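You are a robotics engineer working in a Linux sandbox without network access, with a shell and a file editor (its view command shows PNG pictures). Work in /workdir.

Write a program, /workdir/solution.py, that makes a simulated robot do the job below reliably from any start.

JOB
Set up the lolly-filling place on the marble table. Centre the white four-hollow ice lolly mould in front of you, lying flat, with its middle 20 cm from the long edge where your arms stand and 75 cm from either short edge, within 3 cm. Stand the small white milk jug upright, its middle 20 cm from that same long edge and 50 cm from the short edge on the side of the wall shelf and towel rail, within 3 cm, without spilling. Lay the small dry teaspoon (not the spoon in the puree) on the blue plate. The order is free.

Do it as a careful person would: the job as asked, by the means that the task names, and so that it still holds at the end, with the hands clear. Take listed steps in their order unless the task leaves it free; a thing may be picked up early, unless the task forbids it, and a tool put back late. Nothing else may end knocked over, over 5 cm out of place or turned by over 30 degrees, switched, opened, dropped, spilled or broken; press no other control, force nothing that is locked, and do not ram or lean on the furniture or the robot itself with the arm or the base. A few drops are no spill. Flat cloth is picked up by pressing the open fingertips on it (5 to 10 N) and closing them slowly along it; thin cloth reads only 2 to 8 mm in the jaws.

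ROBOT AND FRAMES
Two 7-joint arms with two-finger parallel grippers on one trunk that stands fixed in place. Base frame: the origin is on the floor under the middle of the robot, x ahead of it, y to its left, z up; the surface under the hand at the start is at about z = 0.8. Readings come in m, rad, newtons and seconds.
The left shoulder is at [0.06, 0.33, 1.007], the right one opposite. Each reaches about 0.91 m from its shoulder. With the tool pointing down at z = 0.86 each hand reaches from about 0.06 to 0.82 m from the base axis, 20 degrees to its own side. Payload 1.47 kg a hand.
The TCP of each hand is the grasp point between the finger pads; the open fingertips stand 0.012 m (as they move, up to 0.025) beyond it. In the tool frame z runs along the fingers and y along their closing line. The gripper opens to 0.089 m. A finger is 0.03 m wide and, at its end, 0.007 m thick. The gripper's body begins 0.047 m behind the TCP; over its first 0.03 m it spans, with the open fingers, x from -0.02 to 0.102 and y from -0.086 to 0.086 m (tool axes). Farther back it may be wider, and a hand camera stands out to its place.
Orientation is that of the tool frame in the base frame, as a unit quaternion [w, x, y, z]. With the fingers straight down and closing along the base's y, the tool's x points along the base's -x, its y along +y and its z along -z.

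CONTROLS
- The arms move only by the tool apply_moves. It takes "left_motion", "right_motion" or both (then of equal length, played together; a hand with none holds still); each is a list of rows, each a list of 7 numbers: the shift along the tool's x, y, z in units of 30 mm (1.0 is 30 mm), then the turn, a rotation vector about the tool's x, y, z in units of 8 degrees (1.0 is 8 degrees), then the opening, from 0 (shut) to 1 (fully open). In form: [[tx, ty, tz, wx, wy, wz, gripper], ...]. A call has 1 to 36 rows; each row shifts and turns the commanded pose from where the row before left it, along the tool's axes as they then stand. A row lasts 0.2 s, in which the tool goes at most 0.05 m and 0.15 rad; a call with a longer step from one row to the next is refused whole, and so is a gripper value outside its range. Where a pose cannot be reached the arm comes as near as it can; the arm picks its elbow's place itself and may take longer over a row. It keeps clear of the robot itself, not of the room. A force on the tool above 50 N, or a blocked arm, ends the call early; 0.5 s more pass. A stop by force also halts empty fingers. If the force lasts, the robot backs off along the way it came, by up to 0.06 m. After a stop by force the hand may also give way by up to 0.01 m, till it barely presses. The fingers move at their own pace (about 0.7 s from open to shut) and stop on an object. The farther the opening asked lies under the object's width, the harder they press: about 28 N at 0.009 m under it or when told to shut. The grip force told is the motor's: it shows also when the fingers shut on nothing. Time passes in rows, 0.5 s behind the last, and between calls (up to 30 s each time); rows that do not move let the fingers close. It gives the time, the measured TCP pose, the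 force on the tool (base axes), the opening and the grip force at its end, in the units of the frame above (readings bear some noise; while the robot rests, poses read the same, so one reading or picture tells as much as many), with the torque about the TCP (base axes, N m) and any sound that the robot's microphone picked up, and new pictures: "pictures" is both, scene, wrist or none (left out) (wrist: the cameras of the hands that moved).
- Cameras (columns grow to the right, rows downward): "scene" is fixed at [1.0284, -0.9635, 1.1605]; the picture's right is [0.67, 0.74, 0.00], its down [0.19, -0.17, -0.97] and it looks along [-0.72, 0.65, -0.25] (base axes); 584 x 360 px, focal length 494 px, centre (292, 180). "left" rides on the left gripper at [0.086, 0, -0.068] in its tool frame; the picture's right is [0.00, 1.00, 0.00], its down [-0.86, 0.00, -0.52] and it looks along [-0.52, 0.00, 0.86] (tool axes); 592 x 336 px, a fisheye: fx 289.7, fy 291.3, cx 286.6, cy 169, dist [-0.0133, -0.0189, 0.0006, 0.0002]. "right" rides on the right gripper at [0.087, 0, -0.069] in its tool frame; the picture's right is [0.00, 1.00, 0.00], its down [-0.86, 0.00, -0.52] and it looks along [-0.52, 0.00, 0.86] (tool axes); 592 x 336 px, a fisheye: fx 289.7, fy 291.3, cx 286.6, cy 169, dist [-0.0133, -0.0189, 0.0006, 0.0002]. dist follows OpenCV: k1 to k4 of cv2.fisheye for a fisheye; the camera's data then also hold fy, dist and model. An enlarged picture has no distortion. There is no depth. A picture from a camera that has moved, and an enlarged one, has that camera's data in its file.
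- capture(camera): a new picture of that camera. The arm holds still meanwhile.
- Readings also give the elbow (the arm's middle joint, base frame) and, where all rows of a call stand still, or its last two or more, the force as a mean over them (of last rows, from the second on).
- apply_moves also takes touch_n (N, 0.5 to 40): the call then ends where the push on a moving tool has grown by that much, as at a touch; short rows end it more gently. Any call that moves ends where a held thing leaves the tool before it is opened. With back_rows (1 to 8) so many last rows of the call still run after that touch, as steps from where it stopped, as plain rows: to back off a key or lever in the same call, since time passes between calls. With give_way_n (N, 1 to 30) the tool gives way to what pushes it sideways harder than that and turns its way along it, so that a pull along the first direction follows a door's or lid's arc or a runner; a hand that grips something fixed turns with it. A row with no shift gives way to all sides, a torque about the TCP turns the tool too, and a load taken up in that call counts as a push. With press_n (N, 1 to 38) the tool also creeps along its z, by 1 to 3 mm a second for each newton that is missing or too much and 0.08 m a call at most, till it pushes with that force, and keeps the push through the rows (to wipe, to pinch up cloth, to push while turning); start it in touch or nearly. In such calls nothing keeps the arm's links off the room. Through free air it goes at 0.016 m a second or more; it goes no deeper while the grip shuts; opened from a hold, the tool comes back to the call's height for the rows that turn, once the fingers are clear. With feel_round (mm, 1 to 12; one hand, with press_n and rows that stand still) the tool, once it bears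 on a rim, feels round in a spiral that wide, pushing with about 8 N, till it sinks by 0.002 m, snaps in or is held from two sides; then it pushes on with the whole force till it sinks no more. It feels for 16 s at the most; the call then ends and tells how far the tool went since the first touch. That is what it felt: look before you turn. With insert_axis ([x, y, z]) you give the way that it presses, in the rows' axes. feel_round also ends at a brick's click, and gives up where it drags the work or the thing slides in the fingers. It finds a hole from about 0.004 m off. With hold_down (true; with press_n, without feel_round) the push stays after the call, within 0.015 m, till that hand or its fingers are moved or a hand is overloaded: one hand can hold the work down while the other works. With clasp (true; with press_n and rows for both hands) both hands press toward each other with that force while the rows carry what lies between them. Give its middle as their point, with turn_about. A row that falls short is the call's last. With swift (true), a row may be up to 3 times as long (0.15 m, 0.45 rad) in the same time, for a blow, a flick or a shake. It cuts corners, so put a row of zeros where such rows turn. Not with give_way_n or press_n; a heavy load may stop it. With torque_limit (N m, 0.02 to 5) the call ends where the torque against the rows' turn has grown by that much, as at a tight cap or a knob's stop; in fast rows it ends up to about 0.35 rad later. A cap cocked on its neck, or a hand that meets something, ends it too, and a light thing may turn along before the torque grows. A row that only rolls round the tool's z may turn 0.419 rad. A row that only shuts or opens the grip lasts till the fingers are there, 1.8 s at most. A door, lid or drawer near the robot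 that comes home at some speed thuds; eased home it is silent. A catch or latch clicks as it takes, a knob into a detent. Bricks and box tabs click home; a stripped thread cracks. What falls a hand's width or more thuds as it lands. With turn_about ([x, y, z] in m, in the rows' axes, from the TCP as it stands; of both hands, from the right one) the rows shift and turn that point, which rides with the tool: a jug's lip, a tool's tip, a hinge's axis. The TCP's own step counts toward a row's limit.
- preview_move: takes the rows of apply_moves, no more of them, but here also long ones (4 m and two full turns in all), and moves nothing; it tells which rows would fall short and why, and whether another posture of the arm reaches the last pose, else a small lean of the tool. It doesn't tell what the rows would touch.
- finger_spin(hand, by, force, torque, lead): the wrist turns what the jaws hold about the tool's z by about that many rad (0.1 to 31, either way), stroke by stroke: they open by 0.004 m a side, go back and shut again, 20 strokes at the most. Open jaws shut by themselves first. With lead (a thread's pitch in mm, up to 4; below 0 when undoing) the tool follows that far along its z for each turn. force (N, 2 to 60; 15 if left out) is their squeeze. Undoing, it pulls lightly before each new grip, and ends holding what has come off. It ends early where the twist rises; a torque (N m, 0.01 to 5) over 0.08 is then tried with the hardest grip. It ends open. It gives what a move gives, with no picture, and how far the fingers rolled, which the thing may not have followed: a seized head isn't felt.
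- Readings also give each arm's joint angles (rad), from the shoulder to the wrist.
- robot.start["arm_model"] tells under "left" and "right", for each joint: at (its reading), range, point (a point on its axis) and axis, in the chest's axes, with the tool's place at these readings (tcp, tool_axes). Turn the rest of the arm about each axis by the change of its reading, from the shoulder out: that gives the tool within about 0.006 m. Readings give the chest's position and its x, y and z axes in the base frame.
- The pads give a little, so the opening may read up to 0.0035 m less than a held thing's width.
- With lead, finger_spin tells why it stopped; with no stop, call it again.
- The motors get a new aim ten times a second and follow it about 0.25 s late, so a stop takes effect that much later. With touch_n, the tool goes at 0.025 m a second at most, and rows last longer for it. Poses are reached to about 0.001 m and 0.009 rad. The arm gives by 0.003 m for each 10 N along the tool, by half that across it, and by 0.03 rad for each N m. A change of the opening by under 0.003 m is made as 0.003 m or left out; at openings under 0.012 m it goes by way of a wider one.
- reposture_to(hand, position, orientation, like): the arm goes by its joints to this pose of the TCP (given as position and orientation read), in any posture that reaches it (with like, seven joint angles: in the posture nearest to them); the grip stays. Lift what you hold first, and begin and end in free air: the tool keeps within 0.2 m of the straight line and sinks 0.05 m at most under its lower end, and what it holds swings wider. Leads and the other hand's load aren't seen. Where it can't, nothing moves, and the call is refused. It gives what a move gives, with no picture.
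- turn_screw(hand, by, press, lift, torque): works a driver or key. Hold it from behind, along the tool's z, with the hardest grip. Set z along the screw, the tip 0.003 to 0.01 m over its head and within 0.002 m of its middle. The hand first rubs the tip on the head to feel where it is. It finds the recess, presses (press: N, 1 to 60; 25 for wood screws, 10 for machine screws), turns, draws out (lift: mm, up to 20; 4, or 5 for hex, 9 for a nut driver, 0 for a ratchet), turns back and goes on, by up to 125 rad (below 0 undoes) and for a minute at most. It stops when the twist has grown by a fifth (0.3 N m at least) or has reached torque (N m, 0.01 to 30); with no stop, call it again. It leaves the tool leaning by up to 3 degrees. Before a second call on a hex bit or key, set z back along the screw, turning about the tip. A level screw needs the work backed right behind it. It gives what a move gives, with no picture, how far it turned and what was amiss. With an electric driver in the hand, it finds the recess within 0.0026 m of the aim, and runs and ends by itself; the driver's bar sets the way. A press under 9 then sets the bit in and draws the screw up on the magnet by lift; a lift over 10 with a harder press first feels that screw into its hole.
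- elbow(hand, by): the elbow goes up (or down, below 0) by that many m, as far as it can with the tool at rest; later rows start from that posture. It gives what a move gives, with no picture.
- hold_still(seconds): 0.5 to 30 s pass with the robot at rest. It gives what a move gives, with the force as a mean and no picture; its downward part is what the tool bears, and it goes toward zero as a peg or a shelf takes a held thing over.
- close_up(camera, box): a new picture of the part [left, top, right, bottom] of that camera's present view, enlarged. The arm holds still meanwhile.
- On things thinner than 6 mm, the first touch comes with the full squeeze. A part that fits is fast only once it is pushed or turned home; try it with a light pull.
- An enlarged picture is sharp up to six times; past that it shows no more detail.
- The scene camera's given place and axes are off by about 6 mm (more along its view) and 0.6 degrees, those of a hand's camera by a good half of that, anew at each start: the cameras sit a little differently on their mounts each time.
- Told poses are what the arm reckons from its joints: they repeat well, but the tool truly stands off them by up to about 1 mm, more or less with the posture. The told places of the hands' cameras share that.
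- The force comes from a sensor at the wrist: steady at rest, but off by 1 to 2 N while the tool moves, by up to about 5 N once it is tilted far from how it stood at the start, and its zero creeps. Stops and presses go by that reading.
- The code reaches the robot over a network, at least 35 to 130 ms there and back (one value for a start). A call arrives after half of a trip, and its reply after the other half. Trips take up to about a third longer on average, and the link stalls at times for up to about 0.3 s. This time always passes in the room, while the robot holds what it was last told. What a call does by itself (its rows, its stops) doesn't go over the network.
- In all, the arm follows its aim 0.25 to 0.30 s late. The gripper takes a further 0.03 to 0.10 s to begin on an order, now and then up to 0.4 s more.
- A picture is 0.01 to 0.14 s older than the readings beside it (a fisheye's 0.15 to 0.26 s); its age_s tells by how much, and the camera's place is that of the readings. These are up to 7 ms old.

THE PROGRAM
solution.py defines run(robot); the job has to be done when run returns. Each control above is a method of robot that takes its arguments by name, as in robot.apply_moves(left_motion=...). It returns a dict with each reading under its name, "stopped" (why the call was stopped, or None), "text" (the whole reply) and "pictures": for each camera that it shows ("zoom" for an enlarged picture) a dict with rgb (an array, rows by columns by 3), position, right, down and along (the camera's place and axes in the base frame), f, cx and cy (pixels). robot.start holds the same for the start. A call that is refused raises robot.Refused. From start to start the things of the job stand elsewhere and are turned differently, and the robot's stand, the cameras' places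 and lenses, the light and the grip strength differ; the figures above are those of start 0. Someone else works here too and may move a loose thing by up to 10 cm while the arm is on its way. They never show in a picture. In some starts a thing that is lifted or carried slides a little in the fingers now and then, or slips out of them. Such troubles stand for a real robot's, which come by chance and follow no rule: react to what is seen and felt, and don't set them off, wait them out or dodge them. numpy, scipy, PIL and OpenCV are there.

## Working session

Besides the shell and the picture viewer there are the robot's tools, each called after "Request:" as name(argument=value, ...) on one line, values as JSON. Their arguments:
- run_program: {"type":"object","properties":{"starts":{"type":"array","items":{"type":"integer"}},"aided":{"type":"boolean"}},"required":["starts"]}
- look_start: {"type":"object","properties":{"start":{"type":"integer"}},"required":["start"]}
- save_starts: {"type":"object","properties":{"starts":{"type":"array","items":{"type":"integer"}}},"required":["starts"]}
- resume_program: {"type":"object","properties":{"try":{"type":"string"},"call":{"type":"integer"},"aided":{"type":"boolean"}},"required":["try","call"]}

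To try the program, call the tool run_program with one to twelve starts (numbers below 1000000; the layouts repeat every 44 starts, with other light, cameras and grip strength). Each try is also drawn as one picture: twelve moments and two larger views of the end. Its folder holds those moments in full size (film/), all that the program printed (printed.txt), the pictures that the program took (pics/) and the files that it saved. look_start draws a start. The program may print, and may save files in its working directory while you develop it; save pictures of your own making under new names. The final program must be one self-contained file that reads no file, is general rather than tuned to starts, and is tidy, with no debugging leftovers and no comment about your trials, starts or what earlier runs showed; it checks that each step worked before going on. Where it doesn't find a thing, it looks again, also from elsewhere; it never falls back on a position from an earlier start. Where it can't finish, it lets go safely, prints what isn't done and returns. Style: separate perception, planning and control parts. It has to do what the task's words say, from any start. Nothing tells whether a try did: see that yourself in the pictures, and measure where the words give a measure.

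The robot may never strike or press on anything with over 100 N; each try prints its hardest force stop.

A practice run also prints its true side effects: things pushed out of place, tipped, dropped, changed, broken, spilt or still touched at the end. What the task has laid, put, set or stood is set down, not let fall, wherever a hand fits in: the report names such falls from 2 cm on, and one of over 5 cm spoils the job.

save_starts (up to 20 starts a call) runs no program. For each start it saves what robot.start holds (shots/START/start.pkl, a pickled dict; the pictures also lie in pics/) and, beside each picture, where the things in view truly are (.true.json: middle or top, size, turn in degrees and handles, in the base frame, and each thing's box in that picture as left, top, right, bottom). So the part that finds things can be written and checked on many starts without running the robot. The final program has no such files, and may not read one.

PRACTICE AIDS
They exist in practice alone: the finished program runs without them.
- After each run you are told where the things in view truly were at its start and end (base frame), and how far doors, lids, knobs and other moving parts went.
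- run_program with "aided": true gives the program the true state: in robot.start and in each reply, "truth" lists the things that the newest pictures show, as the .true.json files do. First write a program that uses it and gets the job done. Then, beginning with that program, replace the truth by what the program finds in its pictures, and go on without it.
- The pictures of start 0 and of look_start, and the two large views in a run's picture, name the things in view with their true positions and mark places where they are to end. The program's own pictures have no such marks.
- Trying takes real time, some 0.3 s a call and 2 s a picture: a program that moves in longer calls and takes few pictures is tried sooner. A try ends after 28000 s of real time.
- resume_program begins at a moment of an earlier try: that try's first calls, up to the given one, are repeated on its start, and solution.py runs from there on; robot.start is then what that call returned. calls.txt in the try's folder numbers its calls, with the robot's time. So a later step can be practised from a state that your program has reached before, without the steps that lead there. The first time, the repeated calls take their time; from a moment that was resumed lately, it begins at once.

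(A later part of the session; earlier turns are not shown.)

```bash
cd /workdir; cat src/f_*.py
```

```text
# ======================================================================================
# Planning
# ======================================================================================

HOVER = 0.14          # height over a grasp from which the hand looks, comes and goes
FULL_STRETCH = 0.632  # the farthest that the wrist goes from the shoulder
WRIST_TURN = 2.55     # how far the hand may turn from pointing its camera away from the shoulder
CAMERA_DIP = 25       # the most that the hand may lean its camera toward the table, in degrees
MAP_NOISE = 0.012     # heights up to this may be no more than a shadow
OVERFLY = 0.035       # things up to this height may be carried over; higher ones are gone round
SLIDE = 0.04          # how far the teaspoon is drawn over the table to free it from a neighbour


@dataclass(frozen=True)
class Spot:
    """A point on a thing to grip it by, and the most that the hand may lean there, in degrees."""
    xy: tuple
    cost: float = 0.0
    pitch: int = 0   # along the thing
    roll: int = 0    # across it


@dataclass(frozen=True)
class Handling:
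    """How a thing is taken and carried. The hand's heading lies along the thing's x axis."""
    spots: tuple
    opening: float    # of the jaws on the way down
    squeeze: float    # the opening asked for the grip
    width: tuple      # what the jaws may read when they hold it
    depth: float      # height of the fingertips in the grip; 0 is found by touch
    looks: tuple      # heights over the grasp at which the aim is checked
    lift: float       # clearance under it on the way
    speed: float
    guard: float = None   # the push that stops a carry
    bases: tuple = ()     # the things that it may be taken off


HANDLING = {
    SPOON: Handling(spots=(Spot((0.008, 0), 0.0, 25, 30), Spot((-0.012, 0), 0.3), Spot((-0.03, 0), 0.6)),
                    opening=0.022, squeeze=0.0, width=(0.0012, 0.013), depth=0.0,
                    looks=(0.06, 0.02), lift=0.010, speed=0.10, bases=(PLATE, MOULD)),
    MOULD: Handling(spots=(Spot((0, 0), 0.0, 45, 12), Spot((0, -0.06), 1.0, 45, 9), Spot((0, 0.06), 1.0, 45, 9)),
                    opening=0.040, squeeze=0.0, width=(0.010, 0.030), depth=0.012,
                    looks=(0.07, 0.028), lift=0.014, speed=0.08),
    JUG: Handling(spots=(Spot((0, 0), 0.0, 15),),
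                  opening=0.089, squeeze=0.05, width=(0.055, 0.075), depth=0.075,
                  looks=(0.075, 0.045), lift=0.014, speed=0.025, guard=4.0),
}
SLIDING = Handling(spots=(Spot((0.053, 0), 0.0, 25), Spot((-0.07, 0), 0.3)),
                   opening=0.0, squeeze=0.0, width=(0.0, 0.0), depth=0.0,
                   looks=(0.06,), lift=0.0, speed=0.015)


@dataclass(frozen=True)
class Grasp:
    handling: Handling
    side: str
    flip: float     # the hand's heading against the thing's x axis
    spot: Spot
    pose: Pose      # as if the thing lay on the bare table
    floor: float    # the height of what it may lie on
    cost: float


class Failures:
    """What has gone wrong with one thing so far; the ways of gripping that failed get dearer."""

    def __init__(self):
        self.penalties = Counter()
        self.missed = []   # the spots tried in vain since it was last got hold of

    def note(self, grasp, penalty):
        self.penalties[grasp.side, grasp.flip, grasp.spot] += penalty

    def cost(self, side, flip, spot):
        return self.penalties[side, flip, spot] + 0.2 * self.missed.count(spot)


@dataclass(frozen=True)
class Transfer:
    shape: Shape
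    grasp: Grasp
    route: list     # (place, lift) from where the thing lies to where it is set down
    final: bool     # whether that is its goal, rather than a spot for the other hand to take over
    cost: float


def azimuth(side, position):
    offset = position[..., :2] - shoulder(side)[:2]
    return np.arctan2(offset[..., 1], offset[..., 0])


def stretch(side, position, fingers):
    """The wrist's distance from the shoulder, for TCP positions and the fingers' direction."""
    back = shoulder(side) - (position - 0.247 * fingers)
    along = back @ fingers
    return np.hypot(np.linalg.norm(back - along[..., None] * fingers, axis=-1) - 0.076, along)


def within_reach(side, pose, spare=0.0):
    """Whether the arm reaches a pose, and the hover above it; pose.p may be many positions."""
    fingers = pose.axes[:, 2]
    far = np.maximum(stretch(side, pose.p, fingers), stretch(side, pose.raised(HOVER).p, fingers))
    return (far < FULL_STRETCH - spare) & (np.abs(wrap(pose.heading - azimuth(side, pose.p))) < WRIST_TURN)


def hand_points(pose, opening):
    """Points on the hand's underside, as x, y and height; the first twelve are the fingertips."""
    half, tip = opening / 2, fingertip_reach(opening)
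    tips = [(x, sign * y, tip) for x in (-0.015, 0, 0.015) for sign in (-1, 1) for y in (half, half + 0.007)]
    links = [(x, sign * (half + 0.032), tip - 0.03) for x in (-0.02, 0, 0.02) for sign in (-1, 1)]
    body = [(x, y, -0.029) for x, y in box_points(-0.02, 0.102, -0.04, 0.04, 0.02)]
    housing = [(x, y, -0.045) for x, y in box_points(-0.035, 0.035, -0.08, 0.08, 0.025)]
    wrist = [(x, y, z) for x, y in ellipse((0, 0), 0.05, 0.055)[:-1:12] for z in (-0.10, -0.15)]
    return pose.p - [0, 0, TABLE_Z] + np.array(tips + links + body + housing + wrist) @ pose.axes.T


def intrusion(scene, heights, points):
    """How far the deepest of some points lies under the top of what stands there."""
    return float((scene.grid.sample(heights, points[:, :2], 0) - points[:, 2]).max())


def room_around(scene, shape, xy):
    """How far these points are from the table's edges and from everything but the given thing."""
    bare = scene.on_table(scene.grid.xy) & (scene.heights(shape) < MAP_NOISE)
    return scene.grid.sample(ndimage.distance_transform_edt(bare) * scene.grid.cell, xy)


def grasp_pose(handling, xy, heading, pitch, roll):
    pose = Pose(np.zeros(3), heading, turned(np.radians([pitch, roll]), heading))
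    drop = np.abs(pose.axes[2, :2]) @ [0.015, handling.opening / 2 + 0.007]
    tips = np.r_[xy, TABLE_Z + max(handling.depth + drop / 2, drop)]
    return replace(pose, p=tips - fingertip_reach(handling.opening) * pose.axes[:, 2])


def leans(spot):
    """The (cost, pitch, roll) of the ways that the hand may lean at a spot, cheapest first."""
    return sorted((0.02 * abs(pitch) + 0.07 * abs(roll) + 0.003 * roll ** 2, pitch, roll)
                  for pitch in range(-min(spot.pitch, CAMERA_DIP), spot.pitch + 1, 5)
                  for roll in range(-spot.roll, spot.roll + 1, 3))


def grasp_options(scene, shape, handling, failures):
    """For each arm and each way round, the best grasp that it reaches with the hand clear."""
    place, heights = scene.places[shape], scene.heights(shape)
    floors = sum(scene.cover(base) * base.height for base in handling.bases) + np.zeros(scene.grid.shape)
    for side, flip in itertools.product(SIDES, (0.0, np.pi)):
        options = []
        for spot in handling.spots:
            xy = place.point(spot.xy)
            for cost, pitch, roll in leans(spot):
                pose = grasp_pose(handling, xy, place.yaw + flip, pitch, roll)
                if not within_reach(side, pose):
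                    continue
                floor = float(scene.grid.sample(floors, hand_points(pose, handling.opening)[:12, :2], 0).max())
                if intrusion(scene, heights, hand_points(pose.raised(floor), handling.opening)) < MAP_NOISE:
                    step = floor - float(scene.grid.sample(floors, xy[None], 0)[0])
                    twist = abs(wrap(pose.heading - azimuth(side, pose.p)))
                    cost += spot.cost + 0.05 * twist + 20 * floor + 60 * step + failures.cost(side, flip, spot)
                    options.append(Grasp(handling, side, flip, spot, pose, floor, cost))
                    break
        if options:
            yield min(options, key=lambda grasp: grasp.cost)


def goal_point(scene, shape):
    """Where a thing's middle is to be. The wall shelf and towel rail are on the robot's right."""
    if shape is SPOON:
        return scene.places[PLATE].xy
    return scene.table.point((0.20, 0.0 if shape is MOULD else 0.50 - TABLE_LENGTH / 2))


def is_done(scene, shape):
    if shape not in scene.places or (shape is SPOON and PLATE not in scene.places):
        return False
    middle = scene.places[shape].point((shape.middle / 2, 0.0))
    return norm(middle - goal_point(scene, shape)) < (0.028 if shape is SPOON else 0.013)


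def goal_places(scene, shape):
    """The (place, cost) options at a thing's goal. The goal comes half way between the middle of its
    body and that of its whole outline; the mould is best laid square to the table's edge."""
    first = scene.table.yaw if shape is MOULD else scene.places[shape].yaw
    for step in range(24):
        yaw = first + step * np.pi / 12
        askew = shape is MOULD and step % 12 != 0
        yield Place(goal_point(scene, shape) - shape.middle / 2 * unit(yaw), yaw), 1.0 * askew


class RouteMap:
    """The cheapest ways to carry a gripped thing over a lattice of shifts and turns. They keep low
    and over bare table where they can, so that a thing that slips comes to no harm."""
    STEP, TURN = 0.02, np.pi / 12

    def __init__(self, scene, shape, grasp):
        self.scene, self.shape, self.grasp = scene, shape, grasp
        self.source, self.handling = scene.places[shape], grasp.handling
        hand = hand_points(grasp.pose, self.handling.opening)
        outline = shape.footprint[::3 if len(shape.footprint) > 200 else 1]
        self.load = np.vstack([np.c_[outline, np.zeros(len(outline))],
                               np.c_[self.source.local(hand[:, :2]), hand[:, 2]]])

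        self.heights = np.where(scene.on_table(scene.grid.xy), scene.heights(shape), OVERFLY + 0.01)
        widened = ndimage.maximum_filter(self.heights, 7)
        self.tall = np.where(widened > OVERFLY, widened, 0.0)
        self.low = np.where(ndimage.maximum_filter(self.heights, 15) > OVERFLY, 0.0, widened)

        cells = np.floor((self.source.xy - scene.grid.low) / self.STEP)
        self.lattice = Grid(self.source.xy - cells * self.STEP, scene.grid.xy[-1, -1], self.STEP)
        self.turns = self.TURN * np.arange(-12, 13)
        self._spread()

    def _obstruction(self, xy, yaw):
        """The height to be cleared at these places, and how many points run into something tall."""
        at = xy[..., None, :] + turned(self.load[:, :2], yaw)
        low, tall = (self.scene.grid.sample(image, at, 0) - self.load[:, 2] for image in (self.low, self.tall))
        return low.max(-1).clip(0), (tall > self.handling.lift).sum(-1)

    def _toll(self, turn, overlap_allowed):
        """The cost of a metre's way at each lattice point, with the thing turned so far."""
        pose = self.grasp.pose.carried(self.source, Place(np.zeros(2), self.source.yaw + turn))
        pose = replace(pose, p=pose.p + np.dstack([self.lattice.xy, np.zeros(self.lattice.shape)]))
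        distance = np.linalg.norm(pose.p[..., :2] - shoulder(self.grasp.side)[:2], axis=-1)
        usable = within_reach(self.grasp.side, pose, -0.004) & self.scene.on_table(self.lattice.xy)
        height, overlap = np.zeros((2, *self.lattice.shape))
        height[usable], overlap[usable] = self._obstruction(self.lattice.xy[usable], self.source.yaw + turn)
        toll = (height / 0.008) ** 2 + 5 * (overlap > 0) + overlap + 100 * (0.24 - distance).clip(0)
        return np.where(usable & (overlap <= overlap_allowed), 1 + toll / 2 + blur(toll, 1.5) / 2, np.inf)

    def _spread(self):
        _, overlap = self._obstruction(self.source.xy, self.source.yaw)
        toll = np.array([self._toll(turn, overlap + 4) for turn in self.turns])
        self.nodes = np.arange(toll.size).reshape(toll.shape)
        starts, ends, costs = [], [], []
        for step in list(itertools.product((-1, 0, 1), repeat=3))[14:]:
            here, there = (tuple(slice(max(0, sign * s), n + min(0, sign * s)) for s, n in zip(step, toll.shape))
                           for sign in (-1, 1))
            length = norm(np.multiply(step, [self.TURN * self.shape.radius, self.STEP, self.STEP]))
            cost = length * (toll[here] + toll[there]) / 2
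            open_way = np.isfinite(cost)
            starts.append(self.nodes[here][open_way])
            ends.append(self.nodes[there][open_way])
            costs.append(cost[open_way])
        starts, ends, costs = map(np.concatenate, (starts, ends, costs))
        graph = sparse.csr_matrix((costs, (starts, ends)), (toll.size, toll.size))
        self.costs, self.before = dijkstra(graph, False, self._node(self.source), return_predecessors=True)

    def _node(self, place):
        turn = np.abs(self.turns - wrap(place.yaw - self.source.yaw)).argmin()
        cell = np.clip(np.rint(self.lattice.index(place.xy)).astype(int), 0, np.array(self.lattice.shape) - 1)
        return self.nodes[(turn, *cell)]

    def _has_room(self, place, heights, floor):
        points = np.c_[place.point(self.load[:, :2]), self.load[:, 2] + floor]
        return intrusion(self.scene, heights, points) < MAP_NOISE + 0.004

    def to_goal(self):
        """The best transfer straight to the thing's goal, or None."""
        heights = self.scene.heights(self.shape, *([PLATE] if self.shape is SPOON else []))
        options = [(self.costs[self._node(place)] + extra, place)
                   for place, extra in goal_places(self.scene, self.shape)
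                   if self._has_room(place, heights, 0.005 if self.shape is SPOON else 0.0)]
        cost, place = min(options, key=lambda option: option[0], default=(np.inf, None))
        return self._transfer(place, True, cost) if np.isfinite(cost) else None

    def to_handover(self):
        """The best transfer to an open spot from which an upright hand can go on to the goal, or None."""
        goal, xy = goal_point(self.scene, self.shape), self.lattice.xy
        down = np.array([0.0, 0.0, -1.0])
        spots = np.dstack([xy, np.full(self.lattice.shape, self.grasp.pose.p[2] + HOVER)])
        handy = np.zeros(self.lattice.shape, bool)
        for side in SIDES:
            if stretch(side, np.r_[goal, spots[0, 0, 2]], down) < FULL_STRETCH:
                handy |= stretch(side, spots, down) < FULL_STRETCH - 0.04
        room = room_around(self.scene, self.shape, xy) - self.shape.radius
        usable = handy & (room > 0.015) & (np.linalg.norm(xy - self.source.xy, axis=-1) > 0.06)
        onward = 2.5 + np.linalg.norm(xy - goal, axis=-1) + 10 * (0.06 - room).clip(0)
        costs = self.costs.reshape(self.nodes.shape) + np.where(usable, onward, np.inf)
        turn, *cell = np.unravel_index(costs.argmin(), costs.shape)
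        if not np.isfinite(costs.min()):
            return None
        place = Place(xy[tuple(cell)].astype(float), self.source.yaw + self.turns[turn])
        return self._transfer(place, False, costs.min())

    def _transfer(self, target, final, cost):
        return Transfer(self.shape, self.grasp, self._route(target), final, self.grasp.cost + cost)

    def _route(self, target):
        steps, node = [], self._node(target)
        while node >= 0:
            turn, *cell = np.unravel_index(node, self.nodes.shape)
            steps.append([*self.lattice.xy[tuple(cell)], self.source.yaw + self.turns[turn]])
            node = self.before[node]
        steps[0] = [*target.xy, steps[0][2] + wrap(target.yaw - steps[0][2])]
        steps = np.array([[*self.source.xy, self.source.yaw]] + steps[-2:0:-1] + steps[:1])
        for _ in range(3):
            steps[1:-1] = (steps[:-2] + 2 * steps[1:-1] + steps[2:]) / 4
        height, overlap = np.array([self._obstruction(step[:2], step[2]) for step in steps], float).T
        lifts = ndimage.maximum_filter1d(height, 3) + self.handling.lift * np.where(overlap > 12, 0.4, 1.0)
        return [(Place(step[:2], step[2]), lift) for step, lift in zip(steps, lifts)]


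def plan_slide(scene, failures):
    """A way to draw the teaspoon toward open table with shut fingers on one of its ends, or None."""
    source = scene.places[SPOON]
    targets = [Place(source.xy + SLIDE * unit(step * np.pi / 6), source.yaw) for step in range(12)]
    room = room_around(scene, SPOON, np.array([target.point(SPOON.footprint) for target in targets]))
    options = []
    for grasp in grasp_options(scene, SPOON, SLIDING, failures):
        hides_it = grasp.spot.xy[0] * np.cos(grasp.flip) > 0
        for target, gain in zip(targets, room.clip(0, SLIDE).mean(1) / SLIDE):
            if within_reach(grasp.side, grasp.pose.carried(source, target)):
                cost = grasp.cost + 0.5 * hides_it - 5 * gain
                options.append(Transfer(SPOON, grasp, [(source, 0.0), (target, 0.0)], False, cost))
    return min(options, key=lambda transfer: transfer.cost, default=None)


def plan_transfer(scene, shape, failures):
    """The best way to bring a thing to its goal or nearer to it, or None. A teaspoon that can't be
    gripped, or was missed twice running, is slid clear first."""
    best = None
    for grasp in sorted(grasp_options(scene, shape, HANDLING[shape], failures), key=lambda grasp: grasp.cost):
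        if best and grasp.cost > best.grasp.cost + (1.0 if best.final else 2.0):
            break
        routes = RouteMap(scene, shape, grasp)
        for transfer in (routes.to_goal(), routes.to_handover()):
            if transfer and (best is None or transfer.cost < best.cost):
                best = transfer
    if shape is SPOON and (best is None or len(failures.missed) % 3 == 2):
        return plan_slide(scene, failures) or best
    return best


def goes_over_things(scene, transfer):
    """Whether a transfer passes over something that the thing is neither lying on nor meant for."""
    heights = scene.heights(transfer.shape, PLATE)
    under = [scene.grid.sample(heights, place.point(transfer.shape.footprint), 0).max() for place, _ in transfer.route]
    return max(under) > max(under[0], MAP_NOISE)


def plan_next(scene, shapes, failures):
    """The transfer to do next, or None. A thing that has no clear way waits for those that have."""
    first = None
    for shape in shapes:
        transfer = plan_transfer(scene, shape, failures[shape])
        if transfer and not goes_over_things(scene, transfer):
            return transfer
        first = first or transfer
    return first


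def camera_pose(position, heading, lean):
    pose = Pose(np.zeros(3), np.radians(heading), np.radians(lean) * unit(np.radians(heading)))
    return replace(pose, p=np.array(position) - pose.axes @ [0.086, 0.0, -0.068])


def survey_poses(side, shift=(0.0, 0.0, 0.0)):
    """Poses from which an arm sees its half of the table; the first two show the near part."""
    s = SIDES[side]
    stations = [((0.34, 0.20, 1.22), -90, 25), ((0.42, 0.12, 1.30), 0, 20), ((0.62, 0.10, 1.30), 0, 31),
                ((0.72, 0.42, 1.27), 0, 34), ((0.58, 0.30, 1.17), 90, 12), ((0.42, 0.55, 1.30), 0, 20)]
    return [camera_pose(np.add(position, shift) * [1, s, 1], heading * s, lean) for position, heading, lean in stations]


def viewing_poses(side, xy):
    """Poses that show one spot of the table from three sides."""
    outward = azimuth(side, xy)
    for turn in (-1.3, 0.0, 1.3):
        for lean in np.radians(np.arange(0, 45, 5)):
            pose = Pose(np.zeros(3), outward + turn, lean * unit(outward))
            pose = replace(pose, p=np.r_[xy, TABLE_Z] - 0.23 * pose.axes[:, 2])
            if stretch(side, pose.p, pose.axes[:, 2]) < FULL_STRETCH:
                yield pose
                break


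def parking_pose(side):
    return Pose(np.array([0.33, 0.58 * SIDES[side], 1.10]), 0.7 * SIDES[side])
```

```bash
cd /workdir; cat src/g_*.py src/h_*.py; cat dev/tail.py dev/x_rim.py
```

```text
# ======================================================================================
# Control
# ======================================================================================

FULL_OPENING = 0.089
ROW_TIME, ROW_SHIFT, ROW_TURN, MOST_ROWS = 0.2, 0.03, np.radians(8), 36


class Setback(Exception):
    """A step did not work; the hand withdraws and the thing is looked at anew."""


def row_between(a, b):
    """The shift and turn from one pose to the next, in the axes and units of apply_moves."""
    turn = Rotation.from_matrix(a.axes.T @ b.axes).as_rotvec()
    return np.r_[a.axes.T @ (b.p - a.p) / ROW_SHIFT, turn / ROW_TURN]


class Arm:
    """One arm's moves, grip and camera. It keeps the newest readings."""

    def __init__(self, robot, side):
        self.robot, self.side = robot, side
        self.reply = robot.start
        self.asked_opening = FULL_OPENING
        self.mount = np.zeros(6)

    def reading(self, name):
        return self.reply[f"{self.side}_{name}"]

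    @property
    def pose(self):
        return Pose.from_reading(self.reading("position"), self.reading("orientation"))

    def is_at(self, goal):
        return norm(self.pose.p - goal.p) < 0.005 and norm(self.pose.axes - goal.axes) < 0.06

    def _play(self, rows, touch=None, press=None):
        rows = [[*map(float, row), float(self.asked_opening / FULL_OPENING)] for row in rows]
        options = {name: force for name, force in (("touch_n", touch), ("press_n", press)) if force}
        self.reply = self.robot.apply_moves(**{f"{self.side}_motion": rows}, **options)
        return self.reply["stopped"]

    def follow(self, poses, speed, touch=None, press=None):
        """Go through the poses, easing in and out; gives the reason if the move was stopped."""
        here = self.pose
        middle = azimuth(self.side, here.p) + SIDES[self.side] * self.reading("joint angles")[6]
        knots = [[*here.p, middle + wrap(here.heading - middle), *here.lean]]
        for pose in poses:
            outward = azimuth(self.side, pose.p)
            knots.append([*pose.p, outward + wrap(pose.heading - outward), *pose.lean])
        knots = np.array(knots)
        steps = np.diff(knots, axis=0)
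        turns = np.abs(steps[:, 3]) + np.linalg.norm(steps[:, 4:], axis=1)
        times = np.maximum(np.linalg.norm(steps[:, :3], axis=1) / speed, turns / min(0.65, 7 * speed))
        clock = np.r_[0, np.cumsum(times + 1e-6)] / ROW_TIME
        calls = int(np.ceil(clock[-1] / (MOST_ROWS - 4)))
        share = clock[-1] / calls
        count = int(np.ceil(share)) + (0 if speed < 0.015 else 3)
        pace = np.minimum(np.minimum(np.arange(count) + 1, count - np.arange(count)), 1 if speed < 0.015 else 4)
        for call in range(calls):
            moments = share * (call + np.r_[0, np.cumsum(pace)] / pace.sum())
            states = np.array([np.interp(moments, clock, column) for column in knots.T]).T
            way = [Pose(state[:3], state[3], state[4:]) for state in states]
            if self._play(map(row_between, way, way[1:]), touch, press):
                break
        return self.reply["stopped"]

    def move(self, goal, speed, touch=None):
        return self.follow([goal], speed, touch)

    def travel(self, goal, opening):
        """Go through free air, over everything on the table; tells whether the goal was reached."""
        self.asked_opening = opening
        for _ in range(2):
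            if norm(self.pose.p - goal.p) < 0.001 and self.is_at(goal):
                break
            if self.move(goal, 0.2):
                self.move(self.pose.raised(0.03), 0.05)
                return False
            if self.is_at(goal):
                break
        return self.is_at(goal)

    def grip(self, opening):
        """Drive the jaws to an opening; gives the opening that they reached."""
        self.asked_opening = opening
        self._play(np.zeros((5, 6)))
        return self.reading("opening")

    def touch_down(self, depth, force):
        """Sink gently, by the depth at most; tells whether something was touched."""
        return bool(self.move(self.pose.raised(-depth), 0.008, force))

    def look(self):
        picture = self.robot.capture(camera=self.side)["pictures"][self.side]
        return View(picture, self.side, self.pose, self.reading("opening"), self.mount)


class Hand:
    """One arm taking, carrying and setting down one thing. Each step raises Setback if it fails."""

    def __init__(self, arm, grasp):
        self.arm, self.handling, self.grasp = arm, grasp.handling, grasp

    @property
    def holds(self):
        least, most = self.handling.width
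        return least < self.arm.reading("opening") < most and self.arm.asked_opening == self.handling.squeeze

    def sink_to(self, height):
        goal = self.grasp.pose.raised(self.grasp.floor + height)
        clear = height >= self.handling.looks[0]
        if self.arm.move(goal, 0.08 if clear else 0.025, None if clear else 4.0) or not self.arm.is_at(goal):
            raise Setback("the hand did not get down to it")

    def take(self):
        if self.handling.depth == 0:
            self._feel_for_floor()
        else:
            self.arm.move(self.grasp.pose, 0.02, 4.0)
            if self.arm.pose.p[2] > self.grasp.pose.p[2] + 0.005:
                raise Setback("the fingers met something on the way down")
        self.arm.grip(self.handling.squeeze)
        if not self.holds:
            raise Setback(f"the jaws closed to {1000 * self.arm.reading('opening'):.0f} mm, which is not its width")

    def _feel_for_floor(self):
        """Bring the fingertips just over what the thing lies on. A hand that leans sideways has one
        finger higher, so it closes most of the way and sinks again."""
        self._touch_and_ease_off(self.arm.pose.p[2] - self.grasp.pose.p[2] + 0.005)
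        if abs(self.grasp.pose.axes[2, 1]) > 0.08:
            self.arm.grip(0.013)
            self._touch_and_ease_off(0.008)

    def _touch_and_ease_off(self, depth):
        if not self.arm.touch_down(depth, 3.0):
            raise Setback("the fingertips did not find the table")
        self.arm.move(self.arm.pose.raised(0.001), 0.01)

    def carry(self, poses):
        """Lift the thing and take it along the poses."""
        lifted = self.arm.pose
        lifted = lifted.raised(max(poses[0].p[2] - lifted.p[2], 0.004))
        self._go([lifted], 0.03, None)
        self._go(poses[1:], self.handling.speed, self.handling.guard)

    def _go(self, poses, speed, guard):
        stopped = self.arm.follow(poses, speed, guard)
        if not self.holds or "left the tool" in (stopped or ""):
            raise Setback("it slipped out of the fingers")
        if stopped or not self.arm.is_at(poses[-1]):
            raise Setback("the carry was stopped short")

    def shift(self, by):
        self._go([replace(self.arm.pose, p=self.arm.pose.p + [*by, 0.0])], 0.06, None)

    def let_go(self):
        """Set down whatever is still held, open the jaws and rise clear."""
        if self.holds:
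            self.arm.touch_down(max(self.arm.pose.p[2] - self.grasp.pose.p[2], 0.0) + 0.006, 3.5)
        if self.arm.asked_opening != self.handling.opening:
            self.arm.grip(self.handling.opening)
        rise = self.grasp.pose.p[2] + HOVER - self.arm.pose.p[2]
        if rise > 0.005:
            self.arm.move(self.arm.pose.raised(rise), 0.08)


class ShutHand(Hand):
    """Shut fingers that press lightly on the teaspoon and draw it over the table."""

    def take(self):
        self._feel_for_floor()
        if self.arm.pose.p[2] > self.grasp.pose.p[2] + SPOON.height:
            raise Setback("the fingers met something on the way down")

    def carry(self, poses):
        end = poses[-1].raised(self.arm.pose.p[2] - poses[-1].p[2])
        if self.arm.follow([end], self.handling.speed, press=3.5):
            raise Setback("the slide was stopped short")

# ======================================================================================
# The job
# ======================================================================================

ORDER = (SPOON, MOULD, JUG)
GOALS = {SPOON: "the teaspoon is not on the blue plate", MOULD: "the mould is not at its place",
         JUG: "the jug is not at its place"}
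SURVEY_SHIFTS = ((0.0, 0.0, 0.0), (0.03, 0.08, -0.05))
ROUNDS, GOES_PER_ROUND = 3, 12


class Job:
    def __init__(self, robot):
        self.arms = {side: Arm(robot, side) for side in SIDES}
        self.scene = None
        self.survey_shifts = itertools.cycle(SURVEY_SHIFTS)
        self.failures = {shape: Failures() for shape in ORDER}

    # ---- looking ----

    def park(self, *sides):
        for side in sides:
            self.arms[side].travel(parking_pose(side), FULL_OPENING)

    def arm_alone(self, side):
        """An arm, once the other one is out of its way."""
        self.park(*(other for other in SIDES if other != side))
        return self.arms[side]

    def gather(self, poses_for):
        views = []
        for side in SIDES:
            arm = self.arm_alone(side)
            for pose in poses_for(side):
                arm.travel(pose, FULL_OPENING)
                views.append(arm.look())
        return views

    def find_frame(self, views):
        """Find the table and calibrate the hand cameras on it."""
        table, clarity = find_table(views)
        if clarity > 0.25:
            for side, mount in Scene(table).calibrate(views).items():
                self.arms[side].mount = mount
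            self.scene = Scene(find_table(views)[0])

    def survey(self):
        """Look over the whole table, and again from other spots if anything is missing."""
        for shift in itertools.islice(self.survey_shifts, len(SURVEY_SHIFTS)):
            views = self.gather(lambda side: survey_poses(side, shift))
            if self.scene is None:
                self.find_frame(views)
            if self.scene is not None:
                self.scene.take_stock(views)
                if len(self.scene.places) == len(ORDER) + 1:
                    return

    def look_for(self, shape, arm):
        """Find a thing from above; failing that from several sides, then all over the table."""
        if self.scene.find_near(shape, [arm.look()], SURE_MATCH):
            return
        print(f"{shape.name}: not made out from above, looking from other sides")
        views = []
        for pose in viewing_poses(arm.side, self.scene.places[shape].xy):
            arm.travel(pose, FULL_OPENING)
            views.append(arm.look())
        if len(views) < 2 or not self.scene.find_near(shape, views, LIKELY_MATCH, 0.18):
            self.survey()

    def check_all(self):
        """Look once more at where everything now stands."""
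        views = self.gather(lambda side: survey_poses(side)[:2])
        if not all(shape in self.scene.places and self.scene.find_near(shape, views, LIKELY_MATCH)
                   for shape in (PLATE, *ORDER)):
            self.survey()

    # ---- moving things ----

    def can_plan(self, shape):
        return shape in self.scene.places and (shape is not SPOON or PLATE in self.scene.places)

    def aim(self, transfer):
        """Hover over a thing and look. Gives the transfer with its grasp set right, or None if it must
        be planned anew."""
        shape, grasp, believed = transfer.shape, transfer.grasp, self.scene.places[transfer.shape]
        arm, hover = self.arm_alone(grasp.side), grasp.pose.raised(HOVER)
        if not arm.travel(hover, grasp.handling.opening):
            self.failures[shape].note(grasp, 3.0)
            return None
        self.look_for(shape, arm)
        if not self.can_plan(shape) or not believed.agrees(self.scene.places[shape], 0.012, 0.012, 0.12):
            return None
        grasp = replace(grasp, pose=grasp.pose.carried(believed, self.scene.places[shape]))
        if not arm.is_at(hover):
            self.arm_alone(grasp.side).travel(grasp.pose.raised(HOVER), grasp.handling.opening)
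        return replace(transfer, grasp=grasp)

    def bring(self, transfer):
        """One go at a transfer. It ends with the hand empty and the thing seen anew."""
        shape, grasp, source = transfer.shape, transfer.grasp, self.scene.places[transfer.shape]
        arm, failures, taken = self.arms[grasp.side], self.failures[shape], False
        hand = (ShutHand if grasp.handling is SLIDING else Hand)(arm, grasp)
        try:
            for height in hand.handling.looks:
                hand.sink_to(height)
                if not self.scene.is_unmoved(shape, arm.look()):
                    raise Setback("it does not show where it was")
            hand.take()
            taken = True
            hand.carry([grasp.pose.carried(source, place).raised(lift) for place, lift in transfer.route])
            if shape is SPOON and transfer.final:
                self.centre_over_plate(hand)
        except Setback as setback:
            print(f"{shape.name}: {setback}")
            failures.note(grasp, 0.05 if taken else 0.25)
        finally:
            hand.let_go()
        failures.missed = [] if taken else [*failures.missed, grasp.spot]
        turn = arm.pose.heading - grasp.pose.heading
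        under_hand = arm.pose.p[:2] + turned(source.xy - grasp.pose.p[:2], turn)
        self.scene.places[shape] = Place(under_hand, wrap(source.yaw + turn))
        self.look_for(shape, arm)
        if shape is SPOON and is_done(self.scene, shape):
            self.look_for(PLATE, self.arm_alone(arm.side))

    def centre_over_plate(self, hand):
        believed = self.scene.places[PLATE]
        if not self.scene.find_near(PLATE, [hand.arm.look()], LIKELY_MATCH):
            raise Setback("the plate does not show under it")
        offset = self.scene.places[PLATE].xy - believed.xy
        if norm(offset) > 0.01:
            hand.shift(offset)

    def move_things(self):
        """Do one transfer after another, until each thing is in place or has had its goes."""
        goes = Counter()
        while True:
            shapes = [shape for shape in ORDER
                      if goes[shape] < GOES_PER_ROUND and self.can_plan(shape) and not is_done(self.scene, shape)]
            transfer = plan_next(self.scene, shapes, self.failures)
            if transfer is None:
                return
            goes[transfer.shape] += 1
            transfer = self.aim(transfer)
            if transfer is not None:
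                self.bring(transfer)

    def work(self):
        for _ in range(ROUNDS):
            self.survey()
            if self.scene is None:
                return
            self.move_things()
            self.check_all()
            if not self.undone():
                return

    def undone(self):
        return [GOALS[shape] for shape in ORDER if self.scene is None or not is_done(self.scene, shape)]


def run(robot):
    job = Job(robot)
    try:
        job.work()
    except robot.Refused as refusal:
        print(f"Stopped, since a move was refused: {refusal}")
    with suppress(robot.Refused):
        job.park(*SIDES)
    undone = job.undone()
    print("Not done: " + "; ".join(undone) + "." if undone else "The mould, the jug and the teaspoon are in place.")


# ---- dev tracing ----
import time as _t
_OUT=open('trace.txt','w')
def _say(*a): __builtins__['print'](*a,file=_OUT,flush=True) if isinstance(__builtins__,dict) else __builtins__.print(*a,file=_OUT,flush=True)
import builtins as _b
def print(*a): _b.print(*a); _say('>>>',*a)
np.set_printoptions(suppress=True,precision=4)
def _wrap(cls,name,f):
    old=getattr(cls,name)
    def new(s,*a,**k):
        r=old(s,*a,**k); f(s,r,*a,**k); return r
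    setattr(cls,name,new)
_wrap(Arm,'follow',lambda s,r,poses,speed,touch=None,press=None:_say(s.side,'to',np.round(poses[-1].p,4),'v',speed,'t',touch,'err',s.pose.p-poses[-1].p,(r or '')[:60],s.reading('ft_force'),s.reading('opening'),'q7',s.reading('joint angles')[6],'elb',s.reading('elbow')[2],s.reply['clock'],s.reply.get('sound','')))
_wrap(Arm,'grip',lambda s,r,w:_say('grip',w,r,s.reading('ft_force')))
_N=[0]
def _lk(s,r): _N[0]+=1; _say('  look',_N[0],s.side)
_wrap(Arm,'look',_lk)
_wrap(Scene,'_pick_match',lambda s,r,shape,views,*a:_say('  match',shape.name,len(views),r,shape in s.places and (round(float(s.scores[shape]),2),s.places[shape].xy,round(np.degrees(s.places[shape].yaw)),s.floors[shape])))
_wrap(Matcher,'candidates',lambda s,r,*a:_say('    cand',[(round(float(c[0]),2),np.round(c[1].xy,3).tolist(),round(np.degrees(c[1].yaw))) for c in r[:3]]))
_wrap(Scene,'is_unmoved',lambda s,r,shape,v:_say('  unmoved',r))
_wrap(Job,'bring',lambda s,r,*a:_say('== end of go'))
_pt=plan_transfer
def plan_transfer(scene,shape,f):
    P=_pt(scene,shape,f)
    _say('PLAN',shape.name,P and (P.grasp.side,round(P.grasp.flip,1),P.grasp.spot.xy,np.degrees(turned(P.grasp.pose.lean,-P.grasp.pose.heading)),'floor',P.grasp.floor,round(float(P.grasp.cost),2),P.final,round(float(P.cost),2),P.route[-1][0].xy,round(np.degrees(P.route[-1][0].yaw)),max(l for _,l in P.route)))
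    return P

_run=run
def run(robot):
    job=Job(robot); job.survey(); rng=np.random.default_rng()
    drops=[0]; _bring=Job.bring; _letgo=Hand.let_go; flag=[False]
    def let_go(s):
        if flag[0] and s.holds: s.arm.grip(s.handling.opening)
        _letgo(s)
    Hand.let_go=let_go
    def bring(s,T):
        S=s.scene
        if T.shape is SPOON and T.final and flag[0] is None:
            flag[0]=True
            if drops[0]==0:
                d=rng.uniform(0.09,0.13); k=next(i for i,(p,l) in enumerate(T.route) if norm(p.xy-S.places[PLATE].xy)<d); route=T.route[:max(k,1)+1]
            else:
                src=S.places[SPOON]
                for _ in range(3000):
                    if drops[0]<3:
                        an=rng.uniform(-2.9,-0.9); yaw=an+rng.choice([-1,1])*np.pi/2+rng.uniform(-.15,.15)
                        tgt=Place(S.places[PLATE].xy+rng.uniform(0.099,0.112)*unit(an)-rng.uniform(-.05,.05)*unit(yaw),yaw)
                    else:
                        M=S.places[MOULD]; yaw=M.yaw+rng.choice([0,np.pi/2,np.pi,-np.pi/2])+rng.uniform(-.1,.1)
                        tgt=Place(M.point(rng.uniform([-.12,-.16],[.1,.16])),yaw)
                        rm=room_around(S,SPOON,tgt.point(SPOON.footprint))
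                        if not (0.001<rm.min() and rm.mean()<0.014): continue
                    tgt=Place(tgt.xy,src.yaw+wrap(tgt.yaw-src.yaw))
                    if abs(tgt.yaw-src.yaw)<1.6 and within_reach(T.grasp.side,T.grasp.pose.carried(src,tgt)) and S.grid.sample(S.heights(SPOON,PLATE),tgt.point(SPOON.footprint),0).max()<.012 and intrusion(S,S.heights(SPOON),hand_points(T.grasp.pose.carried(src,tgt).raised(.033),.022))<0: break
                else: tgt=src; print('no target')
                route=[(src,.033),(tgt,.033)]
            p=route[-1][0]; print('DROP at',S.places[PLATE].local(p.xy),round(norm(p.xy-S.places[PLATE].xy),3),'radial',round(np.degrees(wrap(p.yaw-np.arctan2(*(p.xy-S.places[PLATE].xy)[::-1])))),'lift',round(route[-1][1],3))
            _bring(s,replace(T,route=route,final=False)); flag[0]=False; drops[0]+=1
            t=[t for t in s.arms[T.grasp.side].robot.capture(camera=T.grasp.side)['truth'] if t['name']=='teaspoon']
            print('  truth',t and (t[0]['centre'],t[0]['yaw']),'belief',SPOON in S.places and (S.places[SPOON].xy,round(np.degrees(S.places[SPOON].yaw)),round(S.scores[SPOON],2),S.floors[SPOON]))
        else: _bring(s,T)
    Job.bring=bring
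    global ORDER
    ORDER_=ORDER
    for n in range(4):
        flag[0]=None; S=job.scene
        if n:
            for _ in range(4):
                T=plan_transfer(S,SPOON,job.failures[SPOON]); T=T and job.aim(T)
                if T: job.bring(T); break
        for g in range(10):
            if not job.can_plan(SPOON) or (is_done(S,SPOON) and flag[0] is not None): break
            T=plan_transfer(S,SPOON,job.failures[SPOON])
            if T is None: print('NO PLAN'); break
            T=job.aim(T)
            if T: job.bring(T)
        print('episode',n,'done',is_done(S,SPOON),'goes',g); job.failures[SPOON]=Failures()
        if not is_done(S,SPOON): break
    job.park(*SIDES)
```

```bash
cd /workdir; ls runs/020_start52; cat runs/020_start52/printed.txt | tail -30; grep -n "DROP" runs/020_start52/trace.txt; awk 'NR>0' runs/020_start52/trace.txt | tail -130 | cut -c1-220
```

```text
calls.txt
film
film.png
pics
printed.txt
solution.py
trace.txt
teaspoon: it slipped out of the fingers
DROP at [-0.0013 -0.091 ] 0.091 radial 109 lift 0.03
  truth ([0.426, 0.194, 0.82], 41.0) belief (array([0.4257, 0.1946]), 43, np.float64(0.68), 0.007)
teaspoon: the jaws closed to 0 mm, which is not its width
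teaspoon: the jaws closed to 0 mm, which is not its width
teaspoon: not made out from above, looking from other sides
teaspoon: not made out from above, looking from other sides
episode 0 done True goes 6
DROP at [ 0.0613 -0.0828] 0.103 radial 80 lift 0.033
  truth ([0.472, 0.186, 0.807], 28.0) belief (array([0.4679, 0.185 ]), 29, np.float64(0.59), 0.0)
teaspoon: the jaws closed to 0 mm, which is not its width
teaspoon: it slipped out of the fingers
episode 1 done True goes 3
DROP at [0.0847 0.0704] 0.11 radial 89 lift 0.033
  truth ([0.322, 0.247, 0.807], -53.0) belief (array([0.3268, 0.2565]), -64, np.float64(0.58), 0.0)
teaspoon: it slipped out of the fingers
teaspoon: not made out from above, looking from other sides
episode 2 done True goes 2
no target
DROP at [-0.001   0.0028] 0.003 radial 16 lift 0.033
  truth ([0.542, 0.393, 0.813], -52.0) belief (array([0.5377, 0.396 ]), -51, np.float64(0.74), 0.007)
episode 3 done True goes 0
67:>>> DROP at [-0.0013 -0.091 ] 0.091 radial 109 lift 0.03
215:>>> DROP at [ 0.0613 -0.0828] 0.103 radial 80 lift 0.033
322:>>> DROP at [0.0847 0.0704] 0.11 radial 89 lift 0.033
459:>>> DROP at [-0.001   0.0028] 0.003 radial 16 lift 0.033
  unmoved True
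left to [0.3228 0.2666 0.82  ] v 0.008 t 3.0 err [0.0009 0.0003 0.0203] stopped in row 17 (left hand): the force on the tool changed [0.0, -0.4, 0.0] 0.0221 q7 -0.394 elb 1.2581 445.9 
left to [0.3237 0.2669 0.8413] v 0.01 t None err [-0.0011 -0.0004  0.0001]  [-0.2, -0.5, -0.6] 0.0221 q7 -0.393 elb 1.2571 446.7 
grip 0.0 0.0076 [1.8, -2.0, 1.8]
left to [0.3241 0.2664 0.855 ] v 0.03 t None err [-0.0007  0.0003 -0.0007]  [0.1, -0.3, -0.3] 0.0064 q7 -0.389 elb 1.251 450.3 
left to [0.41   0.3212 0.855 ] v 0.1 t None err [-0.0003 -0.0002 -0.0003]  [-1.6, -1.3, 0.5] 0.006 q7 -0.649 elb 1.277 452.7 
  look 69 left
    cand [(0.53, [0.492, 0.368], -179), (0.53, [0.492, 0.368], -179), (0.53, [0.492, 0.368], -24)]
  match plate 1 True (0.53, array([0.4915, 0.3677]), -179, 0.0)
left to [0.4861 0.3783 0.8547] v 0.06 t None err [-0.0106 -0.0075  0.    ] stopped in row 9 (left hand): the held thing left the tool;  [0.1, -0.8, -0.4] 0.0 q7 -0.895 elb 1.285 455.2 
>>> teaspoon: it slipped out of the fingers
grip 0.022 0.0221 [-0.2, -0.7, 0.1]
left to [0.4754 0.3712 0.965 ] v 0.08 t None err [-0.0001 -0.0003 -0.0001]  [-0.3, -0.4, 0.0] 0.0221 q7 -0.859 elb 1.28 459.6 
  look 70 left
    cand [(0.38, [0.441, 0.399], 97), (0.36, [0.446, 0.366], 117), (0.33, [0.446, 0.432], 81)]
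    cand [(0.38, [0.439, 0.403], 96), (0.36, [0.444, 0.37], 116), (0.33, [0.44, 0.43], 86)]
    cand [(0.4, [0.632, 0.362], -105), (0.38, [0.443, 0.394], 97), (0.34, [0.448, 0.364], 117)]
  match teaspoon 1 False (0.54, array([0.4805, 0.3601]), -65, 0.0)
>>> teaspoon: not made out from above, looking from other sides
left to [0.4805 0.3601 1.03  ] v 0.2 t None err [ 0.0006 -0.0004  0.0004]  [-0.2, -0.7, -0.2] 0.0888 q7 -0.939 elb 1.279 462.3 
  look 71 left
left to [0.4805 0.3601 1.03  ] v 0.2 t None err [-0.0001  0.0005 -0.0003]  [0.1, -0.4, -0.4] 0.0888 q7 0.227 elb 1.2949 465.7 
  look 72 left
left to [0.4805 0.3601 1.03  ] v 0.2 t None err [-0.0001  0.0009  0.    ]  [-0.2, -0.7, -0.2] 0.0888 q7 1.452 elb 1.3001 469.2 
  look 73 left
    cand [(0.38, [0.637, 0.424], 98), (0.38, [0.637, 0.425], 98), (0.36, [0.467, 0.467], -136)]
    cand [(0.4, [0.64, 0.43], 100), (0.37, [0.644, 0.412], -78), (0.36, [0.468, 0.47], -135)]
    cand [(0.38, [0.635, 0.42], 99), (0.38, [0.635, 0.42], 98), (0.37, [0.486, 0.478], -150)]
  match teaspoon 3 False (0.54, array([0.4805, 0.3601]), -65, 0.0)
left to [0.33 0.58 1.1 ] v 0.2 t None err [-0.0002 -0.0002  0.0003]  [0.3, -0.8, -0.9] 0.0888 q7 0.513 elb 1.2441 473.4 
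right to [ 0.37   -0.3292  1.072 ] v 0.2 t None err [-0.0009  0.0006 -0.    ]  [0.1, -0.3, 0.6] 0.0888 q7 -1.852 elb 1.286 478.8 
  look 74 right
right to [ 0.3924 -0.2     1.1567] v 0.2 t None err [-0.0001  0.0003 -0.0005]  [0.2, -0.3, 0.6] 0.0888 q7 -0.042 elb 1.2369 483.5 
  look 75 right
right to [ 0.6113 -0.18    1.1474] v 0.2 t None err [ 0.0004 -0.0006  0.0002]  [0.3, -0.5, 0.3] 0.0888 q7 0.201 elb 1.297 485.9 
  look 76 right
right to [ 0.7167 -0.5     1.1155] v 0.2 t None err [0.0011 0.0015 0.0003]  [0.1, -0.2, 0.5] 0.0888 q7 -0.131 elb 1.263 489.0 
  look 77 right
right to [ 0.61   -0.31    1.0356] v 0.2 t None err [ 0.0013 -0.0003 -0.0005]  [0.1, -0.3, 0.6] 0.0888 q7 1.873 elb 1.271 493.7 
  look 78 right
right to [ 0.3924 -0.63    1.1567] v 0.2 t None err [-0.0012  0.0002 -0.0001]  [0.4, -0.4, 0.2] 0.0888 q7 -0.885 elb 1.303 498.1 
  look 79 right
right to [ 0.33 -0.58  1.1 ] v 0.2 t None err [-0.0008  0.0001 -0.0005]  [0.2, -0.4, 0.7] 0.0888 q7 -0.094 elb 1.2991 501.2 
left to [0.37   0.3292 1.072 ] v 0.2 t None err [ 0.     -0.0004  0.0001]  [0.0, -0.1, -0.4] 0.0888 q7 -0.867 elb 1.1111 506.6 
  look 80 left
left to [0.3924 0.2    1.1567] v 0.2 t None err [-0.0006  0.0004 -0.0005]  [-0.7, -0.3, 0.2] 0.0888 q7 0.73 elb 1.265 511.2 
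  look 81 left
left to [0.6113 0.18   1.1474] v 0.2 t None err [0.0004 0.0004 0.0008]  [-1.1, -0.2, 0.0] 0.0888 q7 0.468 elb 1.3019 513.7 
  look 82 left
left to [0.7167 0.5    1.1155] v 0.2 t None err [ 0.0014 -0.0003 -0.0005]  [-0.7, 0.2, 0.3] 0.0888 q7 -0.639 elb 1.2639 516.8 
  look 83 left
left to [0.61   0.31   1.0356] v 0.2 t None err [ 0.0001 -0.     -0.0011]  [-0.5, -0.9, 0.0] 0.0888 q7 1.365 elb 1.2442 521.4 
  look 84 left
left to [0.3924 0.63   1.1567] v 0.2 t None err [-0.0004  0.0005 -0.0001]  [-0.8, -0.2, 0.1] 0.0888 q7 -0.972 elb 1.302 525.9 
  look 85 left
    cand [(0.88, [0.542, 0.393], -180), (0.7, [0.94, 0.401], 2), (0.41, [0.521, 0.402], -178)]
  match plate 12 True (0.88, array([0.5422, 0.3931]), -180, 0.0)
    cand [(0.57, [0.667, -0.085], -47), (0.57, [0.667, -0.085], -47), (0.41, [0.622, -0.127], -47)]
  match mould 12 True (0.57, array([ 0.6668, -0.0854]), -47, 0.0)
    cand [(0.59, [0.349, -0.4], -89), (0.34, [0.265, 0.0], 92), (0.31, [0.254, -0.05], -80)]
  match jug 12 True (0.59, array([ 0.3489, -0.4002]), -89, 0.0)
    cand [(0.48, [0.321, 0.249], -53), (0.47, [0.679, -0.603], 172), (0.42, [0.556, -0.606], 172)]
    cand [(0.43, [0.56, 0.647], 100), (0.4, [0.68, -0.597], 174), (0.38, [0.322, 0.25], -53)]
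    cand [(0.45, [0.559, 0.646], 100), (0.42, [0.559, 0.635], 105), (0.41, [0.944, 0.417], -53)]
  match teaspoon 12 True (0.48, array([0.3212, 0.2487]), -53, 0.0)
== end of go
PLAN teaspoon ('left', 0.0, (0.008, 0), array([0., 0.]), 'floor', 0.0, 0.03, True, 1.17, array([0.5422, 0.3931]), -53, np.float64(0.03000000000000002))
left to [0.326  0.2423 0.965 ] v 0.2 t None err [ 0.0001 -0.0004 -0.0003]  [-0.4, -0.8, 0.1] 0.0223 q7 -1.176 elb 1.2099 544.6 
  look 86 left
    cand [(0.68, [0.32, 0.249], -53), (0.68, [0.32, 0.249], -53), (0.4, [0.384, 0.182], 140)]
  match teaspoon 1 True (0.68, array([0.3198, 0.2489]), -53, 0.0)
left to [0.3246 0.2425 0.885 ] v 0.08 t None err [ 0.0004  0.0006 -0.0001]  [-0.5, -0.3, 0.1] 0.0223 q7 -1.215 elb 1.2179 547.3 
  look 87 left
    cand [(0.64, [0.317, 0.252], -53), (0.64, [0.317, 0.252], -53)]
  unmoved True
left to [0.3246 0.2425 0.845 ] v 0.025 t 4.0 err [ 0.0005 -0.0004  0.0004]  [-0.2, -0.5, 0.0] 0.0223 q7 -1.223 elb 1.23 550.4 
  look 88 left
    cand [(0.62, [0.319, 0.25], -53), (0.33, [0.383, 0.181], 137)]
  unmoved True
left to [0.3251 0.2421 0.82  ] v 0.008 t 3.0 err [-0.0001 -0.0002  0.0052] stopped in row 15 (left hand): the force on the tool changed [-0.3, -0.3, 0.2] 0.0228 q7 -1.23 elb 1.2401 554.2 
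left to [0.325  0.2419 0.8262] v 0.01 t None err [0.     0.0001 0.0003]  [-0.3, -0.6, 0.1] 0.0228 q7 -1.229 elb 1.24 555.0 
grip 0.0 0.0064 [-0.3, -0.5, 0.0]
left to [0.325 0.242 0.835] v 0.03 t None err [-0.0003  0.0004 -0.0004]  [0.0, -0.6, -0.1] 0.0064 q7 -1.223 elb 1.2357 558.6 
left to [0.547  0.3867 0.855 ] v 0.1 t None err [-0.0002 -0.0008  0.0004]  [-0.5, -0.7, -0.5] 0.0064 q7 -1.449 elb 1.257 562.8 
  look 89 left
    cand [(0.74, [0.541, 0.396], -179), (0.74, [0.541, 0.396], -175), (0.3, [0.529, 0.411], 165)]
  match plate 1 True (0.74, array([0.5406, 0.3958]), -179, 0.0)
left to [0.5468 0.3859 0.819 ] v 0.008 t 3.5 err [ 0.0009 -0.0005  0.0133] stopped in row 16 (left hand): the force on the tool changed [-0.2, -0.3, 0.2] 0.0064 q7 -1.484 elb 1.249 566.7 
grip 0.022 0.0221 [-0.2, -0.5, 0.1]
left to [0.5477 0.3854 0.965 ] v 0.08 t None err [ 0.0001  0.0011 -0.0004]  [-0.3, -0.4, 0.2] 0.0221 q7 -1.325 elb 1.28 571.5 
  look 90 left
    cand [(0.66, [0.542, 0.394], -52), (0.66, [0.541, 0.394], -52), (0.42, [0.638, 0.382], -91)]
  match teaspoon 1 True (0.66, array([0.5415, 0.394 ]), -52, 0.007)
  look 91 left
    cand [(0.92, [0.541, 0.396], -178), (0.92, [0.541, 0.396], 0), (0.41, [0.533, 0.413], -179)]
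  match plate 1 True (0.92, array([0.5411, 0.3958]), -178, 0.0)
== end of go
>>> episode 2 done True goes 2
PLAN teaspoon ('left', 0.0, (0.008, 0), array([0., 0.]), 'floor', 0.02, 0.45, True, 0.45, array([0.5411, 0.3958]), -52, np.float64(0.03000000000000002))
left to [0.5465 0.3877 0.965 ] v 0.2 t None err [-0.0002 -0.0001  0.0006]  [-0.4, -0.2, 0.1] 0.0221 q7 -1.299 elb 1.2809 573.9 
  look 92 left
    cand [(0.68, [0.542, 0.393], -52), (0.68, [0.542, 0.393], -52), (0.43, [0.64, 0.409], -76)]
  match teaspoon 1 True (0.68, array([0.5422, 0.393 ]), -52, 0.007)
>>> no target
>>> DROP at [-0.001   0.0028] 0.003 radial 16 lift 0.033
left to [0.5471 0.3867 0.905 ] v 0.08 t None err [-0.0005  0.0003 -0.0011]  [-0.1, -0.6, 0.1] 0.0221 q7 -1.375 elb 1.2692 592.4 
  look 93 left
    cand [(0.68, [0.542, 0.394], -52), (0.57, [0.533, 0.399], -48)]
  unmoved True
left to [0.5471 0.3867 0.865 ] v 0.025 t 4.0 err [ 0.0006 -0.0001  0.0007]  [0.0, -0.4, -0.3] 0.0221 q7 -1.428 elb 1.2571 595.5 
  look 94 left
    cand [(0.72, [0.542, 0.394], -53), (0.44, [0.64, 0.391], -88)]
  unmoved True
left to [0.5477 0.3866 0.82  ] v 0.008 t 3.0 err [-0.0003  0.0001  0.0113] stopped in row 24 (left hand): the force on the tool changed [-0.4, -0.3, -0.1] 0.0221 q7 -1.478 elb 1.2459 601.0 
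left to [0.5474 0.3867 0.8323] v 0.01 t None err [-0.0003  0.0001 -0.0001]  [-0.5, -0.5, 0.0] 0.0221 q7 -1.477 elb 1.2459 601.8 
grip 0.0 0.0064 [-0.4, -0.6, -0.1]
left to [0.5472 0.3868 0.858 ] v 0.03 t None err [ 0.0001 -0.0003  0.    ]  [-0.5, -0.4, -0.1] 0.0064 q7 -1.442 elb 1.2551 605.8 
left to [0.5471 0.3867 0.858 ] v 0.1 t None err [-0.0001 -0.0002 -0.0004]  [0.1, -0.5, -0.3] 0.0064 q7 -1.433 elb 1.255 607.2 
grip 0.022 0.0221 [0.0, -0.5, -0.1]
left to [0.547  0.3865 0.965 ] v 0.08 t None err [0.0002 0.0004 0.0002]  [-0.2, -0.4, 0.0] 0.0221 q7 -1.309 elb 1.2791 611.6 
  look 95 left
    cand [(0.74, [0.537, 0.396], -52), (0.74, [0.538, 0.396], -51), (0.44, [0.639, 0.411], -75)]
  match teaspoon 1 True (0.74, array([0.5377, 0.396 ]), -51, 0.007)
  look 96 left
    cand [(0.92, [0.541, 0.395], 1), (0.92, [0.541, 0.396], 7), (0.42, [0.534, 0.412], 179)]
  match plate 1 True (0.92, array([0.5412, 0.3955]), 1, 0.0)
== end of go
>>>   truth ([0.542, 0.393, 0.813], -52.0) belief (array([0.5377, 0.396 ]), -51, np.float64(0.74), 0.007)
>>> episode 3 done True goes 0
left to [0.33 0.58 1.1 ] v 0.2 t None err [ 0.0002  0.0014 -0.0008]  [-0.1, -0.6, 0.3] 0.0888 q7 -0.483 elb 1.2669 616.0 
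```

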